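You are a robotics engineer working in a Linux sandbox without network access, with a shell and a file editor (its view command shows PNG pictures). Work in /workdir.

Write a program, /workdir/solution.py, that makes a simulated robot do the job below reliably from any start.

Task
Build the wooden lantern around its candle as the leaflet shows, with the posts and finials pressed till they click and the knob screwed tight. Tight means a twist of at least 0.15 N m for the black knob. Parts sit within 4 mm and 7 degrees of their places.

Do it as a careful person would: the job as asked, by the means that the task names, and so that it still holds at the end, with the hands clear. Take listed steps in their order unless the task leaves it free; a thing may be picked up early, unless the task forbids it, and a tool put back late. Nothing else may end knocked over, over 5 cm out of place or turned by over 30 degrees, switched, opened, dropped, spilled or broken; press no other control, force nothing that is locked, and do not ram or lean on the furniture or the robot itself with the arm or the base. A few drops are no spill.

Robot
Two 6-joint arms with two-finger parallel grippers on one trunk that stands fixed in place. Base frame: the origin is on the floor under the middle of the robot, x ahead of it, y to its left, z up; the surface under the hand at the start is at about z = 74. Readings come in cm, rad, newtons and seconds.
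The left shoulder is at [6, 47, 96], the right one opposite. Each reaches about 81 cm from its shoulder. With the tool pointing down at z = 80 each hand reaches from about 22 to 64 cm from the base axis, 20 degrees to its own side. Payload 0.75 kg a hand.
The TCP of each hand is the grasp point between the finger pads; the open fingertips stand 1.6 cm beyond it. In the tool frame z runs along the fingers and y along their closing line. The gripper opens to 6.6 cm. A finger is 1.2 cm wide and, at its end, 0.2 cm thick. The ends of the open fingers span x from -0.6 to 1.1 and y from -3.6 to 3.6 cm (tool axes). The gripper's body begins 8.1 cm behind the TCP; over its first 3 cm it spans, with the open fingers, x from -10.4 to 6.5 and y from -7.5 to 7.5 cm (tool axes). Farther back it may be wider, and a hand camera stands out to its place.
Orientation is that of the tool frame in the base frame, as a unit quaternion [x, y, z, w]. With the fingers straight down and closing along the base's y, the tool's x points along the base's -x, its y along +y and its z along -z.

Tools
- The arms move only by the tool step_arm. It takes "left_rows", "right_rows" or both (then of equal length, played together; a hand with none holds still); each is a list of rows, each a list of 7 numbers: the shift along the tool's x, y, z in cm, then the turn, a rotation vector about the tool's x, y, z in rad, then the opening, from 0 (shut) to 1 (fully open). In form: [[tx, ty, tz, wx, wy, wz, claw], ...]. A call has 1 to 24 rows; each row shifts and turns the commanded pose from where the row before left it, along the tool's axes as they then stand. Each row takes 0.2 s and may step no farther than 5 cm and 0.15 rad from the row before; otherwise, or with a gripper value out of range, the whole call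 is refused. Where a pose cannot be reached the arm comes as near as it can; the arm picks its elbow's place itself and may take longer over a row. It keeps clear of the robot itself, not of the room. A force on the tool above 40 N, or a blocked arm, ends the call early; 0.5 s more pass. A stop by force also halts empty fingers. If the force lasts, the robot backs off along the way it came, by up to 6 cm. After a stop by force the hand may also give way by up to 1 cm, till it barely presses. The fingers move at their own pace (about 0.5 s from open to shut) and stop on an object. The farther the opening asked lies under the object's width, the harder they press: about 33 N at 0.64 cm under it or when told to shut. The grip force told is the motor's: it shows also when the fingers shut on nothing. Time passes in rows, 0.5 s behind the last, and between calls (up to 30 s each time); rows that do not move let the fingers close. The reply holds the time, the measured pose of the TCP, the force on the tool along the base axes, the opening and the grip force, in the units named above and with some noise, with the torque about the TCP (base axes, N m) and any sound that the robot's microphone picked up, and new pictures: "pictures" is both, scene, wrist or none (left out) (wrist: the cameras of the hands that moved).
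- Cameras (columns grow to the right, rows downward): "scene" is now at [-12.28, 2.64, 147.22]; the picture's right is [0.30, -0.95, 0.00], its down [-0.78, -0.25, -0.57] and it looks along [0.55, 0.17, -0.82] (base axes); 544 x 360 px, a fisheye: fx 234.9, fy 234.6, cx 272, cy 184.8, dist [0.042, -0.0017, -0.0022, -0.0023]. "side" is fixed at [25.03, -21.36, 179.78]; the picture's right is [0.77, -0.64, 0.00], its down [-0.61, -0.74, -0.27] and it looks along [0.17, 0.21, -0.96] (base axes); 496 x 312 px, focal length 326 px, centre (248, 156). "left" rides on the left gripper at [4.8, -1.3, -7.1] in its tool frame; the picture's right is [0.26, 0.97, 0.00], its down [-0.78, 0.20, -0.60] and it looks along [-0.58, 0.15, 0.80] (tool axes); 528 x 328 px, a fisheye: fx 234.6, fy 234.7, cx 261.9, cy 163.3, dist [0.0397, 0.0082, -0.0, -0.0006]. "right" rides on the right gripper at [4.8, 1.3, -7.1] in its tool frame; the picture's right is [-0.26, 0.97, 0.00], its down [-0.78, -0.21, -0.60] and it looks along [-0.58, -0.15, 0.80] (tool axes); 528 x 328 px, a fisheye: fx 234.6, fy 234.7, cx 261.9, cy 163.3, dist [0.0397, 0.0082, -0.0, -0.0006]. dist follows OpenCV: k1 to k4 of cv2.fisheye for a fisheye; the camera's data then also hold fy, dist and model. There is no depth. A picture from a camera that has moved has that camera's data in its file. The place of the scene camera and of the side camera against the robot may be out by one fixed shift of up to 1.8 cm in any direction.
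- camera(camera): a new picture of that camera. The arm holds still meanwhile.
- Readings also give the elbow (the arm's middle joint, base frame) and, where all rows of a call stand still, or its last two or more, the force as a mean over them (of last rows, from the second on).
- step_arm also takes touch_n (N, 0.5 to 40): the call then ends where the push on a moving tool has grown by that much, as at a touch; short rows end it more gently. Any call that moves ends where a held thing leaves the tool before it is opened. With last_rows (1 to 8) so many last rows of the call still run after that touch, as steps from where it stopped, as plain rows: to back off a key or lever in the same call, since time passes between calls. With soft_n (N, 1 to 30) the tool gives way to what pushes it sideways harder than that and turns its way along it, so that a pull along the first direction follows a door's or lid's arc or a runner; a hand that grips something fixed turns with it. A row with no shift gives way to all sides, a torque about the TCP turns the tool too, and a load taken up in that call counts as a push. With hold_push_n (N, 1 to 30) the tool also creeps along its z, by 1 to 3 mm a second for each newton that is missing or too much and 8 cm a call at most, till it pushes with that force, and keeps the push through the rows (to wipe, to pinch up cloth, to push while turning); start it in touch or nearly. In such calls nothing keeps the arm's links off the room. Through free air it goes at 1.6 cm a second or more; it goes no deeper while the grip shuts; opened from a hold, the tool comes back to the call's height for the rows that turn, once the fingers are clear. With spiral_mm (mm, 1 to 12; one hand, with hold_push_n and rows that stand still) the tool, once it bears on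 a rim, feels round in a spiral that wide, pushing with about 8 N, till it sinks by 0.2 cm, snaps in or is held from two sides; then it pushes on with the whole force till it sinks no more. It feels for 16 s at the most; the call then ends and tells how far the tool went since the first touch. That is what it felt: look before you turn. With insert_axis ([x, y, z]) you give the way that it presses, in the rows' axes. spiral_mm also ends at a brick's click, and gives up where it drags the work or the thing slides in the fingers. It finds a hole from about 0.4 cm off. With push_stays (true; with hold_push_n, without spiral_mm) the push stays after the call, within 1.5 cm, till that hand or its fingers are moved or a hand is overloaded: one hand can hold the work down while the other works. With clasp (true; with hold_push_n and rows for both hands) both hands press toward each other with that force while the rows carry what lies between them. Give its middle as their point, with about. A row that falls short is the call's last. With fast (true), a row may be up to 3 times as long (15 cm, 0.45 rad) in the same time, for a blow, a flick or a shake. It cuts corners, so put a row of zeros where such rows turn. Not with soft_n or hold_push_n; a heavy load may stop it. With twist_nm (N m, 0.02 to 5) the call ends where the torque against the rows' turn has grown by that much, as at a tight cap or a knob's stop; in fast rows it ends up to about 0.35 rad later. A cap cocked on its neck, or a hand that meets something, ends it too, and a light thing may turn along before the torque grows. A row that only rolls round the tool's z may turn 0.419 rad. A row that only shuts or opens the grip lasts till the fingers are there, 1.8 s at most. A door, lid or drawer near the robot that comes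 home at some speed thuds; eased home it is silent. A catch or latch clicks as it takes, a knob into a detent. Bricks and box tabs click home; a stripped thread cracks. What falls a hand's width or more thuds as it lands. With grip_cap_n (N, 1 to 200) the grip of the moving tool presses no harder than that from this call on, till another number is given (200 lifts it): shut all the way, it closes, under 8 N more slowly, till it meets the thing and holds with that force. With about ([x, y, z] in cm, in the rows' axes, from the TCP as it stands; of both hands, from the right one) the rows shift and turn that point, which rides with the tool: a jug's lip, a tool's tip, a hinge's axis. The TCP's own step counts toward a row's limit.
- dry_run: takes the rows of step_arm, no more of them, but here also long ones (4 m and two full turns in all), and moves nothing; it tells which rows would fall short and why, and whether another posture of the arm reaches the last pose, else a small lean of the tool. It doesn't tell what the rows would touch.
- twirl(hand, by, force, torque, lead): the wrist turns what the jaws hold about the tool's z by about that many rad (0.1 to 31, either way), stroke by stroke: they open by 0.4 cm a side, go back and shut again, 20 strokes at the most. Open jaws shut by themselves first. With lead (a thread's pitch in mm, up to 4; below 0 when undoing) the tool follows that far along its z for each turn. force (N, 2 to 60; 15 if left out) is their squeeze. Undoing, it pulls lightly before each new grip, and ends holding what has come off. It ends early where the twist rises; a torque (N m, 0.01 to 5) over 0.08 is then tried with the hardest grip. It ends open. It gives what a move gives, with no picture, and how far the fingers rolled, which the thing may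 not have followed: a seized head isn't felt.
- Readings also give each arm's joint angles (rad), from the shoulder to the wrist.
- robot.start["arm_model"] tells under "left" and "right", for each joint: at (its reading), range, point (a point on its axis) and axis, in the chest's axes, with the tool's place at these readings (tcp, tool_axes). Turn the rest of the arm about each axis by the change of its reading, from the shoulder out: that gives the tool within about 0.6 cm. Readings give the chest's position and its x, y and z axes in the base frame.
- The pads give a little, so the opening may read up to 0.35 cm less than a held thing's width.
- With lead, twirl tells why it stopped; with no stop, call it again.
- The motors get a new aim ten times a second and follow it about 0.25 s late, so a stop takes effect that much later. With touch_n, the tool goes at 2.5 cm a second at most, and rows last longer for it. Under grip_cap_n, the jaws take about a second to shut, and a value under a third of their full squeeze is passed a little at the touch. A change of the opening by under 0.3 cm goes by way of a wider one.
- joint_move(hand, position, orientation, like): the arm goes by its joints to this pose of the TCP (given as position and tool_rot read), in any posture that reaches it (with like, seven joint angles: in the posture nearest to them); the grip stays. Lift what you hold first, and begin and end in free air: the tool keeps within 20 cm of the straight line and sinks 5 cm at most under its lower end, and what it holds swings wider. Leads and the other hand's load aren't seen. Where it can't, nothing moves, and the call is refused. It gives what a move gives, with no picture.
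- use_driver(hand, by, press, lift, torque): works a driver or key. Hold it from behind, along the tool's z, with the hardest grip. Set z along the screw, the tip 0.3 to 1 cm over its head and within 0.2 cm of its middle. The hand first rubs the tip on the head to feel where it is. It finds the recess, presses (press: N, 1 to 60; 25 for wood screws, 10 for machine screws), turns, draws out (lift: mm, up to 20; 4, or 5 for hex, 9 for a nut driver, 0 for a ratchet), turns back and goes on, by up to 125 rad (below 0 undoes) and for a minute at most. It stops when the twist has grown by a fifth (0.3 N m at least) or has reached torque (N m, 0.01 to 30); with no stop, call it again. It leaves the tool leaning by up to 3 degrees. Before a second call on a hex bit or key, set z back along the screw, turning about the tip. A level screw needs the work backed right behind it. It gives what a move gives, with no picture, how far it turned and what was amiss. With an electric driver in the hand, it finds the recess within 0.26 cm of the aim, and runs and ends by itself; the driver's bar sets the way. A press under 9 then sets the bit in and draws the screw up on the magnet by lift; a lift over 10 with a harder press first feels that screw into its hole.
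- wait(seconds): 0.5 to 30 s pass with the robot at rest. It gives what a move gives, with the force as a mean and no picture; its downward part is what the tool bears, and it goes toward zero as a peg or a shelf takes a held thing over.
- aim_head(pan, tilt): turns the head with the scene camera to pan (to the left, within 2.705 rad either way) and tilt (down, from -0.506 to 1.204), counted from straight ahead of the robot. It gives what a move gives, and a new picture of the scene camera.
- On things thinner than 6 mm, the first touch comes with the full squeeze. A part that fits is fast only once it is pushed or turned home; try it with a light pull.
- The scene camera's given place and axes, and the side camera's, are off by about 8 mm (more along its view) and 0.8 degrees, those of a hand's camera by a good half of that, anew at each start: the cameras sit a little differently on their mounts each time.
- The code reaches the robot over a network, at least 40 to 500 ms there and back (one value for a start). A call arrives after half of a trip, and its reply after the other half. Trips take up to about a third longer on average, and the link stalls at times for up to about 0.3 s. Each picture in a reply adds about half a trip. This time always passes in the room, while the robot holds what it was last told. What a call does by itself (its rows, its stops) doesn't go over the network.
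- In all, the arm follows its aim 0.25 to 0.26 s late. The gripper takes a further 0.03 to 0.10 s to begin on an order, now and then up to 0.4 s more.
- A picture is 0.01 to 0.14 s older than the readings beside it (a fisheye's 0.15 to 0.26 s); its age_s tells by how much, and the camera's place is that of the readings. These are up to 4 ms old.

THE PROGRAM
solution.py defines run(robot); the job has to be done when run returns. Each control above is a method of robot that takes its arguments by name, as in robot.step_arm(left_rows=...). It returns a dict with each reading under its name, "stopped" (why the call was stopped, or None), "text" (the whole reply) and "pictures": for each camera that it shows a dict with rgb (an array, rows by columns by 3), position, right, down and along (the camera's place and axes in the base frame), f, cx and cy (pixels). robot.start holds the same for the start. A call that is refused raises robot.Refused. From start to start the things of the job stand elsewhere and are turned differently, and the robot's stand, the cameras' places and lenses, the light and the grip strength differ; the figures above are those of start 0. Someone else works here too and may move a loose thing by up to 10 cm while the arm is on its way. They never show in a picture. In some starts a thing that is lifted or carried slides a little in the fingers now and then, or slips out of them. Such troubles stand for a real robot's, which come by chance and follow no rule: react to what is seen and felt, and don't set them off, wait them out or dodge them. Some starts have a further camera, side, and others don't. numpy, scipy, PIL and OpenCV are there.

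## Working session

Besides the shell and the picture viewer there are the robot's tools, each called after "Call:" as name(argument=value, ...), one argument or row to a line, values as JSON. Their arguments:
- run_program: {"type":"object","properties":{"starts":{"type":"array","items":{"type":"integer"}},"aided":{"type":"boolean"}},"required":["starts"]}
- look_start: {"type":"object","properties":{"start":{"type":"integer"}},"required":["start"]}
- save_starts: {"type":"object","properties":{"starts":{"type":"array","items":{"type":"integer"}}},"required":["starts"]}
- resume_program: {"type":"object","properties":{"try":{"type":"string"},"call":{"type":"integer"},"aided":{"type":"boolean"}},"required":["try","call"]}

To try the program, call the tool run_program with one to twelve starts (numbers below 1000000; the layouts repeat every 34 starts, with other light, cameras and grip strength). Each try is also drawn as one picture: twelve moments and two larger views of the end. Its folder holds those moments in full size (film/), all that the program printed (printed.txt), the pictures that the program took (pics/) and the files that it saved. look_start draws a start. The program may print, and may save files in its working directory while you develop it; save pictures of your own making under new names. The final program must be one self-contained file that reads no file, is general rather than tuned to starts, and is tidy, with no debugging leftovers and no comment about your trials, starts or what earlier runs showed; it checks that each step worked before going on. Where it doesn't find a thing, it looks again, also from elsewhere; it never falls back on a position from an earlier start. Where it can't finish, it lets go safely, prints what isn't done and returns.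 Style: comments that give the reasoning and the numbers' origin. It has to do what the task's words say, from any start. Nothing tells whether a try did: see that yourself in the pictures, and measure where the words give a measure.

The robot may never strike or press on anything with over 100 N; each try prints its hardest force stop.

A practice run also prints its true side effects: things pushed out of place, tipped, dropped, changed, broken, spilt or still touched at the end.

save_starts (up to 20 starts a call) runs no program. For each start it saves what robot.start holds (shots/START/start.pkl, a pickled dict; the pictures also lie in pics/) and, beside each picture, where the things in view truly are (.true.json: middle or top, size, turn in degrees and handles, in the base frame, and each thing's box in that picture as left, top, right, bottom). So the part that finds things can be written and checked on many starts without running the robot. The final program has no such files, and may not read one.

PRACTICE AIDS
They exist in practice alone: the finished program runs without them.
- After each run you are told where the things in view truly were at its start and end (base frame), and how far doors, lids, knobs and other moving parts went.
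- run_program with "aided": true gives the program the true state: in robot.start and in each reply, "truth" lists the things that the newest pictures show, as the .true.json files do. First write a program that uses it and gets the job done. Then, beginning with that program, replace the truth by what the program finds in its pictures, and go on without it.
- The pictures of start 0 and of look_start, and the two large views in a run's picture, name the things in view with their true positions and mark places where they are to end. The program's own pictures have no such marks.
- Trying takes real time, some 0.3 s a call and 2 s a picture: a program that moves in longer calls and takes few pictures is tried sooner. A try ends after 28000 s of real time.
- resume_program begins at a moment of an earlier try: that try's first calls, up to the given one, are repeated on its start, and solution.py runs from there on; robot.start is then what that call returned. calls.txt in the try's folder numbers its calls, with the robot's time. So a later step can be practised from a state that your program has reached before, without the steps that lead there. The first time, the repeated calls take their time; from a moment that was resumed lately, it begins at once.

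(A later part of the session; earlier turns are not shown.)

```bash
cd /workdir; wc -l src/*.py; cat opt.py; cat src/i_*.py
```

```text
   189 src/a_geometry.py
   236 src/b_shapes.py
   450 src/c_vision.py
   202 src/d_finding.py
   124 src/e_room.py
   257 src/f_hand.py
   253 src/g_bench.py
   328 src/h_plan.py
   553 src/i_job.py
  2592 total
OPT.update(minutes=108, skip=True)


# ---------------------------------------------------------------- building

class Fitter:
    """Takes single parts and puts them in their seats."""
    TWIST = 0.18   # N m as the motors read it: the task's 0.15, and 0.03 for the last joint's own friction
    PITCH = 0.125   # of the screw
    FREE_TURN = 32   # rad; the knob's thread is some 0.8 cm or 40 rad long

    def __init__(self, bench):
        self.bench, self.world = bench, bench.world
        self.errand = None   # the plan at work, and where its part was taken

    def watch(self, plan):
        """Brings the other hand to where it sees the seat and is out of the way."""
        hand, bench, shape, seat = plan.hand, self.bench, plan.part.shape, plan.seat
        watcher, put, top = bench.other(hand), plan.goal @ plan.hold, seat.gates[0]
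        poses = [shifted(put, height * UP) for height in (0, top + 1, top + 5)]
        poses += [T @ pose(-back * UP) for T in (put, plan.grasp()) for back in (0, 9)]
        poses += [put @ spin for spin in turns(8) if seat.screwed]
        solids = [hand.solids(hand.posture(T)) for T in poses]
        keep_off = sum(solids, hand.solids() + [(shape, shifted(plan.goal, height * UP)) for height in (0, top + 3)])
        if seat.owner is not None:
            # The part's lower end and all round it, seen across the view of the hand's own camera.
            points = carry(plan.goal, [*box_corners((top + 0.7) * UP, np.array([*shape.half[:2] - 0.2, 0.6])),
                                       *box_corners(top * UP, np.array([*shape.half[:2] + 0.7, 2.5]))])
            screens = solids[1][::2] + [(finger_bodies(GRIPS[seat.kind][2]), shifted(put, top * UP))]
            screens += [(part.shape, part.pose()) for part in self.world.things if part.under(bench.base)]
            with contextlib.suppress(Trouble):   # the hand's own camera can do without it
                return bench.travel(watcher, bench.viewpoint(watcher, points, 0.55, keep_off, screens, along=put[:3, 1]))
        if Router(watcher, Room(keep_off), watcher.balls()).gap(watcher.q) < 4:
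            bench.park(watcher)

    def expect(self, hand, part):
        """Makes sure that a part is still there; one that is in the lantern can only have moved with that."""
        thing = self.bench.base if part.under(self.bench.base) else part
        picture = self.bench.look(hand)
        share, worth = picture.shows(thing)
        if share < 0.35 and worth > 8:
            raise Missing(thing)
        return picture

    def stand_off(self, plan):
        """Brings the hand as far behind its grasp as reach and room allow: the camera then has the best view."""
        hand, bench, away = plan.hand, self.bench, back_off(plan.part.kind)
        room, best = Room(bench.placed([plan.part]) + bench.other(hand).solids()), None
        for back in np.linspace(away, 11, 5):
            T = plan.grasp() @ pose(-back * UP)
            if not np.isfinite(strain(hand.posture(T))) or room.gap(T, bulk(hand.OPEN)) < 0.7:
                break
            best = T
        if best is None:
            best = plan.grasp() @ pose(-away * UP)
            hand.open(plan.openings[0])
        bench.travel(hand, hand.joints(best))

    def approach(self, plan):
        """Brings the open fingers round the part, looking on the way: someone may have moved it."""
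        hand, part = plan.hand, plan.part
        self.stand_off(plan)
        part.loosen(self.bench.finder.doubt(part.kind, 0.1 if part.parent else 0.2))
        pictures = [self.expect(hand, part)]
        hand.open(hand.OPEN if plan.lean[1, 2] else plan.openings[0])
        hand.move(plan.grasp() @ pose(-(back_off(part.kind) - 1) * UP), step=1.6, tries=1)
        pictures.append(self.expect(hand, part))
        if part.kind == 'finial' and part.parent is None and self.bench.finder.tumbled(part, pictures):
            raise Trouble('the finial lies on its side' if lies(part.pose()) else 'the finial stands after all')
        for _ in range(3):
            hand.move(plan.grasp(), step=0.8, tries=1)
            self.bench.look(hand)
            if (abs(step_to(inverse(plan.grasp()) @ hand.pose(), pose())[:3]) < [0.15, 0.15, 0.12]).all():
                return

    def take(self, plan):
        hand, part = plan.hand, plan.part
        self.approach(plan)
        self.bench.heard.clear()
        if part.kind in ('finial', 'knob', 'bead'):   # fingers that strike a rounded part can squeeze it upwards
            hand.open(0, squeeze=6)
        hand.open(0)
        before = inverse(hand.pose()) @ part.pose() @ plan.lean
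        if not hand.grips(part):
            print(f'The fingers closed to {hand.gap} cm on the {part.kind}.')
            raise Missing(part)
        # The pads centre the part between them and turn it flat against them.
        grip = carry(before, GRIPS[part.kind][0] * UP)
        square = turn(cross(before[:3, :3] @ plan.hold[:3, 1], np.array([0.0, 1, 0])))
        part.put(pose(grip * [1, 0, 1], square) @ pose(-grip) @ before, np.zeros(6), hand.fingers)
        part.loosen([0.06, 0.03, 0.06, 0.006, 0.015, 0.01], about=grip)
        hand.held = part

    def lift(self, hand, seat):
        """Raises the held part straight up, till it is clear of the seat if it is in that."""
        part = hand.held
        depth = max(seat.gates[0] - seat.height(part), 0) if seat.owner is not None and seat.aside(part) < 2 else 0
        clear = shifted(hand.pose(), max(depth + headroom(part.kind) + 0.2, 2.5) * UP)
        hand.follow(hand.line(clear, 0.5, needed=0.7), free=False)
        self.bench.look(hand)

    def jolt(self, hand):
        """A touch may have moved the part in the fingers, or the base on the table."""
        hand.held.loosen([0.04, 0.02, 0.06, 0.008, 0.02, 0.008], about=TIP / 2)
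        self.bench.base.loosen(spread(0.15, 0.002, 0.0002, 0.015))

    def check(self, hand, seat, touched=False):
        """Looks at the part and its seat from both hands."""
        bench = self.bench
        if touched:
            self.jolt(hand)
        shares, worths = np.transpose([bench.look(either).shows(bench.base) for either in (hand, bench.other(hand))])
        if seat.owner.kind != 'rack' and worths.max() > 30 and shares[worths > 30].max() < 0.3:
            raise Missing(bench.base)

    def snapped(self, seat):
        return seat.clicks and self.bench.clicked()

    def feel(self, hand, seat):
        """Finds how far a post has slid down in the fingers, by a touch beside its hole; its long edges do not show that."""
        part, gate = hand.held, seat.gates[0]
        beside = 0.55 * unit((seat.pose() - seat.owner.pose())[:3, 3] * [1, 1, 0])
        hand.hover(shifted(seat.over(part, gate + 1.7), beside) @ inverse(part.local()), 0)
        for _ in range(4):
            before = seat.height(part)
            held_up = hand.sink(0.7, 0.25)
            if before - seat.height(part) < 0.4:
                break
        slid = seat.height(part) - gate
        hand.sink(-held_up - 0.6, 0.4)
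        if slid > 0.2:
            part.nominal = shifted(part.nominal, -slid * hand.pose()[2, :3])
        self.jolt(hand)

    def enter(self, hand, seat, gate):
        """Brings the part's lower end through the gate, the height at which it can catch.

        The fits leave about as much room as the arm's scatter, and a part that is dragged over a
        rim only swings in the fingers. So it is aimed in free air and tried with a light touch,
        till it goes in. Where it lands on the rim tells how to aim the next time.
        """
        part, touched, blocked, aim, chance = hand.held, False, 0, np.zeros(6), np.random.default_rng(0)
        depth = 0.5 if part.kind == 'panel' else min(0.35, gate)   # the posts' grooves are flared for 0.2 cm
        for tries in range(30):
            free = hand.hover(nudged(seat.over(part, gate + (0.2 if tries else 0.3)), aim) @ inverse(part.local()), tries)
            blocked += not free
            if self.snapped(seat):
                return
            if blocked > 2:
                break
            if free and seat.aside(part, aim) > 0.15 and tries % 3 < 2 and not touched:
                continue
            if not free:
                part.loosen([0.2, 0.02, 0.3, 0.008, 0.04, 0.008], about=TIP / 2)
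            self.check(hand, seat, touched or not free)
            touched = free and seat.aside(part, aim) < min(0.08 + 0.01 * tries, 0.2)
            if touched:
                held_up = hand.sink(seat.height(part) - gate + depth - (hand.pose() - hand.pose(hand.meant))[2, 3], 0.15)
                if held_up > 0.3 * depth and part.kind == 'panel':   # shaken, it slides down the flare
                    held_up = hand.wiggle(0.18)
                if held_up > 0.3 * depth:
                    self.check(hand, seat, touched)
                if seat.height(part) < gate - 0.5 * depth or self.snapped(seat) or seat.screwed and seat.aside(part) < 0.12:
                    return
                # A part that catches though it looks right is seen wrongly by a little; the aim then roams.
                roam = chance.normal(0, min(0.008 * tries, 0.07), 6) * [1, 1, 0, 0, 0, 0.1]
                aim = np.clip(0.85 * aim - 0.5 * seat.miss(part) + roam, -0.15, 0.15)
        raise Trouble(f'the {part.kind} does not go in')

    def lower(self, hand, seat, height):
        """Goes down to this height over the seat in short steps; tells whether nothing held the part up.

        A sound between two calls is lost, so the arm comes fully to rest where a click is due.
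        """
        for step in itertools.chain((0.7, 1.0), itertools.repeat(1.5)):
            left = seat.height(hand.held) - height - (hand.pose() - hand.pose(hand.meant))[2, 3]
            if hand.sink(np.clip(left, 0.01, step), 0.3, 5 if seat.clicks else 1) > 0.65:
                return False
            if left < step or self.snapped(seat):
                return True

    def insert(self, hand, seat, short):
        """Brings the held part down into the seat, all but the last short bit.

        Once it is well past the last place where it could catch, its own weight would do the rest.
        """
        part = hand.held
        gates = [gate for gate in seat.gates if gate < seat.height(part) + 0.2]
        for _ in range(6):
            if gates:
                self.enter(hand, seat, gates.pop(0))
            clear = self.snapped(seat) or self.lower(hand, seat, gates[0] + 0.3 if gates else -0.45 if seat.clicks else short - 0.2)
            if self.snapped(seat) or seat.clicks and seat.height(part) < 0.4 and self.click(hand):
                return
            self.check(hand, seat, touched=True)
            height = seat.height(part)
            if height < short + seat.slack:
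                return
            gates = [gate for gate in seat.gates if gate < height + 0.5]
            if not clear and not (gates and gates[0] > height - 0.3):
                gates.insert(0, height)
        raise Trouble(f'the {part.kind} sticks')

    def click(self, hand):
        """Presses ever harder till the click is heard. The fingers slide along a part from about 24 N."""
        for force in (4, 9, 15):
            if not self.bench.clicked():
                hand.press(force)
        return self.bench.clicked()

    def screw(self, plan):
        """Turns the knob down its thread and tight.

        A stroke moves the last joint alone, so that the lantern is not dragged about; a tilted tool
        takes short strokes. Fingers that slip round the knob walk off it, so it is turned in one
        go only while it is surely far from the thread's end.
        """
        hand, knob, seat = plan.hand, plan.part, plan.seat
        free, height = 0, seat.height(knob)
        if not seat.has(knob):
            self.enter(hand, seat, seat.gates[0])
            free, height = self.FREE_TURN, seat.gates[0]
        first, last = np.clip(hand.q[5], -1.7, 1.7) + np.array([-0.9, 0.9]) if plan.grip.tilt else (-2.6, 2.6)
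        axes = hand.pose(np.append(hand.joints(seat.over(knob, 0) @ plan.hold, hand.q)[:5], first))[:3, :3]
        hold = pose(GRIPS['knob'][0] * UP - axes @ ((TIP[2] - GRIPS['knob'][1]) * UP), axes)
        self.leave(plan, height)
        for stroke in range(int(80 / (last - first))):
            angle, tight = last - hand.q[5], False
            free -= angle
            gently = free < 0 or seat.height(knob) < 0.25
            if stroke:
                hand.open(0, squeeze=200 if gently else 12)
                if not hand.grips(knob):
                    raise Trouble('the knob is not between the fingers')
            if stroke or gently:
                hand.sink(0.45 if gently else 0.27, 0.3)
            if gently:
                tight = self.tighten(hand, last)
            else:
                hand.roll(last, free=False)
            self.release(plan, 0 if tight else max(seat.height(knob) - self.PITCH * angle / (2 * np.pi), 0))
            if tight:
                return
            hand.roll(first)
            self.centre(plan, hold, stroke)
        raise Trouble('the knob does not get tight')

    def centre(self, plan, hold, stroke):
        """Brings the open fingers round the knob on its screw, to about a millimetre."""
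        hand, knob, seat = plan.hand, plan.part, plan.seat
        for tries in range(4):
            hand.hover(shifted(hold, seat.over(knob, seat.height(knob))[:3, 3]), stroke + tries)
            if tries == 0:
                self.check(hand, seat)
            if norm((shifted(hold, knob.pose()[:3, 3]) - hand.pose())[:3, 3] * [1, 1, 0.4]) < 0.09 + 0.02 * tries:
                return

    def tighten(self, hand, last):
        """Turns the knob bit by bit up to the last joint's reading last; tells whether it has got tight.

        The thread ends abruptly, and the full grip then slips at about 0.3 N m. A running thread
        reads up to 0.1 N m, and each reading scatters by 0.03, so four in a row are taken.
        """
        twists = []
        while hand.meant[5] < last + 0.3 * bool(twists) - 0.05 and len(twists) < 7:
            hand.roll(hand.meant[5] + 0.05 if twists else min(hand.meant[5] + 0.4, last), free=False)
            twists = twists + [hand.twist] if hand.twist > 0.12 else []
            if len(twists) > 3 and np.mean(twists[-4:]) > self.TWIST + 0.03 * (len(twists) < 7):
                return True
        return False

    def leave(self, plan, height):
        """From now on the part belongs to the seat's owner or to the table."""
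        part, seat, bench = plan.part, plan.seat, self.bench
        plan.hand.held = None
        if seat.owner is None:
            part.put(nudged(seat.over(part, 0), seat.miss(part)), bench.finder.doubt(part.kind, 0.2))
        else:
            part.put(inverse(seat.frame()) @ seat.over(part, height), spread(0.04, 0.1, 0.006, 0.02), seat.owner)
            bench.base.loosen(spread(0.15, 0.002, 0.0002, 0.05 if seat.screwed else 0.015))

    def release(self, plan, height=0.0):
        plan.hand.open(plan.openings[1])
        self.leave(plan, height)

    def withdraw(self, plan):
        hand = plan.hand
        hand.follow(hand.line(hand.pose() @ pose(-back_off(plan.part.kind) * UP), 1.0, needed=0.6))
        self.bench.open_wide(hand)

    def confirm(self, hand, part):
        """Makes sure that a part is where it was left."""
        hands = [hand, self.bench.other(hand)] if part.parent else [hand]
        for _ in range(2):
            sights = [self.bench.look(either).sights[part] for either in hands]
            if max(sight.share for sight in sights) > 0.45 or sum(sight.worth.sum() for sight in sights) < 8:
                return
            part.loosen(spread(0.3, 0.4 if part.parent else 0, 0.03, 0.1))
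        raise Missing(part)

    def put(self, plan):
        """Brings the held part into the seat and leaves it there."""
        hand, part, seat, bench = plan.hand, plan.part, plan.seat, self.bench
        carried = not seat.has(part)
        if carried:
            over = shifted(plan.goal, (seat.gates[0] + headroom(part.kind)) * UP)
            bench.travel(hand, hand.joints(over @ inverse(part.local())))
            part.loosen([0.1, 0.02, 0.1, 0.004, 0.03, 0.006], about=TIP / 2)
        if seat.owner is None:
            bench.look(hand)
            hand.move(seat.over(part, 0.6) @ inverse(part.local()), step=0.6, tries=2)
            self.lower(hand, seat, -0.2)
        else:
            self.check(hand, seat)
            if carried and part.kind == 'post':
                self.feel(hand, seat)
            if seat.screwed:
                self.screw(plan)
            else:
                self.insert(hand, seat, plan.grip.short)
        self.release(plan)
        self.withdraw(plan)
        if carried and not self.snapped(seat):
            self.confirm(hand, part)

    def begin(self, plan):
        """Takes the part; returns the place that it is taken from."""
        part = plan.part
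        self.watch(plan)
        racked = part.parent is not None and part.parent.kind == 'rack'
        origin = Seat(part.kind, part.parent, part.local(), [TENON]) if racked else Seat(part.kind, None, part.pose())
        self.errand = plan, plan.seat if plan.seat.has(part) else origin
        self.take(plan)
        return self.errand[1]

    def transfer(self, plan):
        origin = self.begin(plan)
        if origin is not plan.seat:
            self.lift(plan.hand, origin)
        self.put(plan)
        self.errand = None

    def slide(self, plan, poses):
        """Slides the base along the poses. Its peg is too short to carry it safely, so it is only just lifted."""
        hand = plan.hand
        self.begin(plan)
        path = [hand.q]
        for T in poses:
            path += hand.line(shifted(T, 0.3 * UP) @ inverse(plan.part.local()), 1.0, path[-1], slow=False)
        hand.follow(path[1:], free=False)
        self.lower(hand, plan.seat, -0.1)
        self.release(plan)
        self.withdraw(plan)
        self.confirm(hand, plan.part)
        self.errand = None

    def put_back(self, plan, origin):
        self.lift(plan.hand, origin if origin.aside(plan.part) < 2 else plan.seat)
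        plan.hand.reckon()
        plan.seat, plan.goal = origin, origin.pose()
        plan.openings = plan.openings[:1] * 2
        self.put(plan)

    def set_down(self, plan, origin):
        """Lets go where the hand is, once the part rests on something.

        A part that has slipped out over its seat or its slot has most likely dropped into that.
        """
        hand, part = plan.hand, plan.part
        if hand.gap > 0.2 and not self.snapped(plan.seat) and part.kind != 'base':
            with contextlib.suppress(Trouble):
                while hand.sink(0.6, 0.3) < 0.45:
                    pass
        below = part.pose()[:3, 3] * [1, 1, 0]
        floor = Seat(part.kind, None, pose(below + (TABLE if part.kind == 'base' else self.bench.finder.floor_at(below)) * UP))
        plan.seat = next((seat for seat in (plan.seat, origin) if seat.owner is not None and seat.aside(part) < 0.7), floor)
        self.release(plan, np.clip(plan.seat.height(part), 0, plan.seat.gates[0]) * plan.seat.screwed)

    def recover(self, patient):
        """After a trouble, leaves the hand open and in free air. With patience, what it holds goes back to where it was."""
        plan, origin = self.errand
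        hand, part = plan.hand, plan.part
        held, home = hand.held is part, self.snapped(plan.seat)
        if held and patient and hand.grips(part) and not (home or part.kind == 'base' or origin is plan.seat):
            self.put_back(plan, origin)
            self.errand = None
            return
        if held:
            self.set_down(plan, origin)
        hand.open(max(plan.openings[0], hand.gap))
        if norm(hand.pose()[:3, 3] - part.middle()) < part.shape.radius + 4:
            with contextlib.suppress(Trouble):
                self.withdraw(plan)
        hand.reckon()
        self.errand = None
        if held and not home:
            self.confirm(hand, part)


class Builder:
    """Does the leaflet's steps in their order."""
    TRIES = 6

    def __init__(self, robot):
        self.bench = Bench(robot)
        self.world, self.planner, self.fitter = self.bench.world, Planner(self.bench), Fitter(self.bench)
        self.todo = ['survey', 'base'] + ORDER
        self.fitted, self.site = [], None
        self.astray, self.doubted = [], []   # things that are not where they were thought to be, and those that once were not
        self.clues = {}   # for a kind that is missing, the place to look at first

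    def loose(self, *kinds):
        return [thing for thing in self.world.of(*kinds) if thing not in self.fitted]

    def unknown(self):
        return [kind for kind in dict.fromkeys(LOOSE) for _ in range(self.todo.count(kind) - len(self.loose(kind)))]

    def catch_up(self):
        """Looks for all that has gone astray, so that nothing unknown lies in the way of the next move."""
        bench = self.bench
        while self.astray:
            thing = self.astray[0]
            if thing.kind == 'base':
                bench.find_again(thing)
            elif thing.kind in LOOSE:
                self.world.things.remove(thing)
                self.look_round(thing.kind, thing.middle())
                if thing.parent is not None and thing.kind in self.unknown():   # the fingers will tell if it is in its seat
                    self.world.things.append(thing)
            elif thing.parent is None or thing in self.doubted:
                self.world.things.remove(thing)
            elif not thing.under(bench.base):   # it may have moved with its rack's tray
                bench.find_again(thing.parent.parent)
            self.doubted.append(self.astray.pop(0))
        while self.clues:
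            self.look_round(*self.clues.popitem())

    def look_round(self, kind, place):
        self.bench.search(self.unknown(), np.array([*place[:2], TABLE + 1]), [], 6, [kind])

    def seek(self, kind):
        """Makes sure that the parts of a kind that are still needed are known; at least one must be."""
        self.bench.search(self.unknown(), None, [], 4 if self.loose(kind) else 10, [kind])
        if kind in LOOSE and not self.loose(kind):
            # It may have been moved to a place that was well seen at first, or been taken for another part of its colour.
            self.bench.surveyed = 0
            for part in self.loose(*(other for other in LOOSE if Finder.LOOKS[other][0] == Finder.LOOKS[kind][0])):
                self.world.things.remove(part)
                self.clues[part.kind] = part.middle()
            self.catch_up()
        if not self.loose(kind):
            raise Trouble(f'the {kind} is not to be found')

    def pairs(self, kind, base, roof=None):
        """The loose parts of a kind, each with a free seat.

        Racks are emptied from the front and seats are filled from the back: nothing then blocks reach or view.
        """
        side = SHOULDER['right' if kind == 'finial' else 'left']
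        seats = [seat for seat in seats_for(kind, base, roof) if not any(seat.has(part) for part in self.fitted if part.kind == kind)]
        begun = [(part, seat) for part in self.loose(kind) for seat in seats if seat.has(part)]
        parts = sorted(self.loose(kind), key=lambda part: (lies(part.pose()), norm(part.pose()[:3, 3] - SHOULDER['left'])))
        return begun or list(zip(parts, sorted(seats, key=lambda seat: -norm(seat.pose()[:3, 3] - side))))

    def carry_out(self, plan):
        if plan.part.kind == 'roof':   # it may have hidden something
            self.clues.update({kind: plan.part.middle() for kind in self.unknown()})
        self.fitter.transfer(plan)

    def make_room(self, part, seat, taken):
        """Sets a part aside if it lies on ground that is taken, or will be hard to bring to its seat when its turn comes."""
        before, base = set(ORDER[:ORDER.index(part.kind)]), Seat('base', None, self.site)
        lantern = [(SHAPES[kind], seat.pose()) for kind in sorted(before) for seat in seats_for(kind, base)] + [(SHAPES['base'], self.site)]
        for _ in range(3):
            plan = self.planner.plan(part, seat, self.bench.placed([part, *self.world.of('base', *before)]) + lantern, taken)
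            if plan is None:
                return
            self.carry_out(plan)

    def move_base(self):
        base, cleared = self.bench.base, []
        self.site = self.planner.site(base)
        site, way = Seat('base', None, self.site), self.planner.slide(base.pose(), self.site)
        taken = Room([(base.shape, T) for T in way])
        while pairs := [pair for kind in dict.fromkeys(LOOSE) for pair in self.pairs(kind, site) if pair[0] not in cleared]:
            # Tall things go first, and what lies in the way before what only has to change hands.
            part, seat = min(pairs, key=lambda pair: (self.planner.clear_of(pair[0].kind, pair[0].pose(), taken), -pair[0].shape.height))
            self.make_room(part, seat, taken)
            self.catch_up()
            cleared.append(part)
        for _ in range(3):
            if apart(base.pose(), self.site) < 2:
                return
            way = self.planner.slide(base.pose(), self.site)
            plan = self.planner.plan(base, site, via=[(0, T) for T in way[2:-2]])
            self.fitter.slide(plan, way[:1 + np.argmin([apart(T, plan.goal) for T in way])])
        raise Trouble('the base does not come along')

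    def add(self, kind):
        if not self.fitted and apart(self.bench.base.pose(), self.site) > 3:
            self.move_base()
        self.seek(kind)
        part, seat = self.pairs(kind, self.bench.base, next((part for part in self.fitted if part.kind == 'roof'), None))[0]
        again = seat.has(part)
        for _ in range(0 if again and self.fitter.snapped(seat) else 4):
            plan = self.planner.plan(part, seat)
            self.carry_out(plan)
            if plan.seat is seat:
                break
        if seat.height(part) > seat.slack or seat.aside(part) > 0.4:   # the task's 4 mm
            raise Trouble(f'the {kind} is not quite in its place')
        # A part that is down and stays silent when it is pressed a second time has clicked unheard.
        if seat.clicks and not self.bench.clicked() and not (again and not self.bench.heard):
            raise Trouble(f'the {kind} has not clicked')
        self.bench.heard.clear()
        part.put(inverse(seat.frame()) @ seat.over(part, 0), spread(0.04, 0.01, 0.004, 0.02), seat.owner)
        self.fitted.append(part)

    def step(self, name):
        self.catch_up()
        if name == 'survey':
            self.bench.survey()
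        elif name == 'base':
            self.move_base()
        else:
            self.add(name)

    def attempt(self, action, *arguments):
        """Tells whether the action went through; if not, prints why."""
        try:
            action(*arguments)
            return True
        except (Trouble, np.linalg.LinAlgError) as trouble:
            print(f'Trouble: {trouble}')
            if isinstance(trouble, Missing) and trouble.thing not in self.astray:
                self.astray.append(trouble.thing)
            return False

    def build(self):
        failures = 0
        while self.todo and failures < self.TRIES:
            failures += 1
            if self.attempt(self.step, self.todo[0]):
                self.todo, failures = self.todo[1:], 0
            for patient in (True, True, False, False):
                if self.fitter.errand:
                    self.attempt(self.fitter.recover, patient)
        for hand in self.bench.hands.values():
            self.attempt(self.bench.park, hand)
        print('Not done: ' + ', '.join(self.todo) if self.todo else 'The lantern is built.')


def run(robot):
    Builder(robot).build()
```

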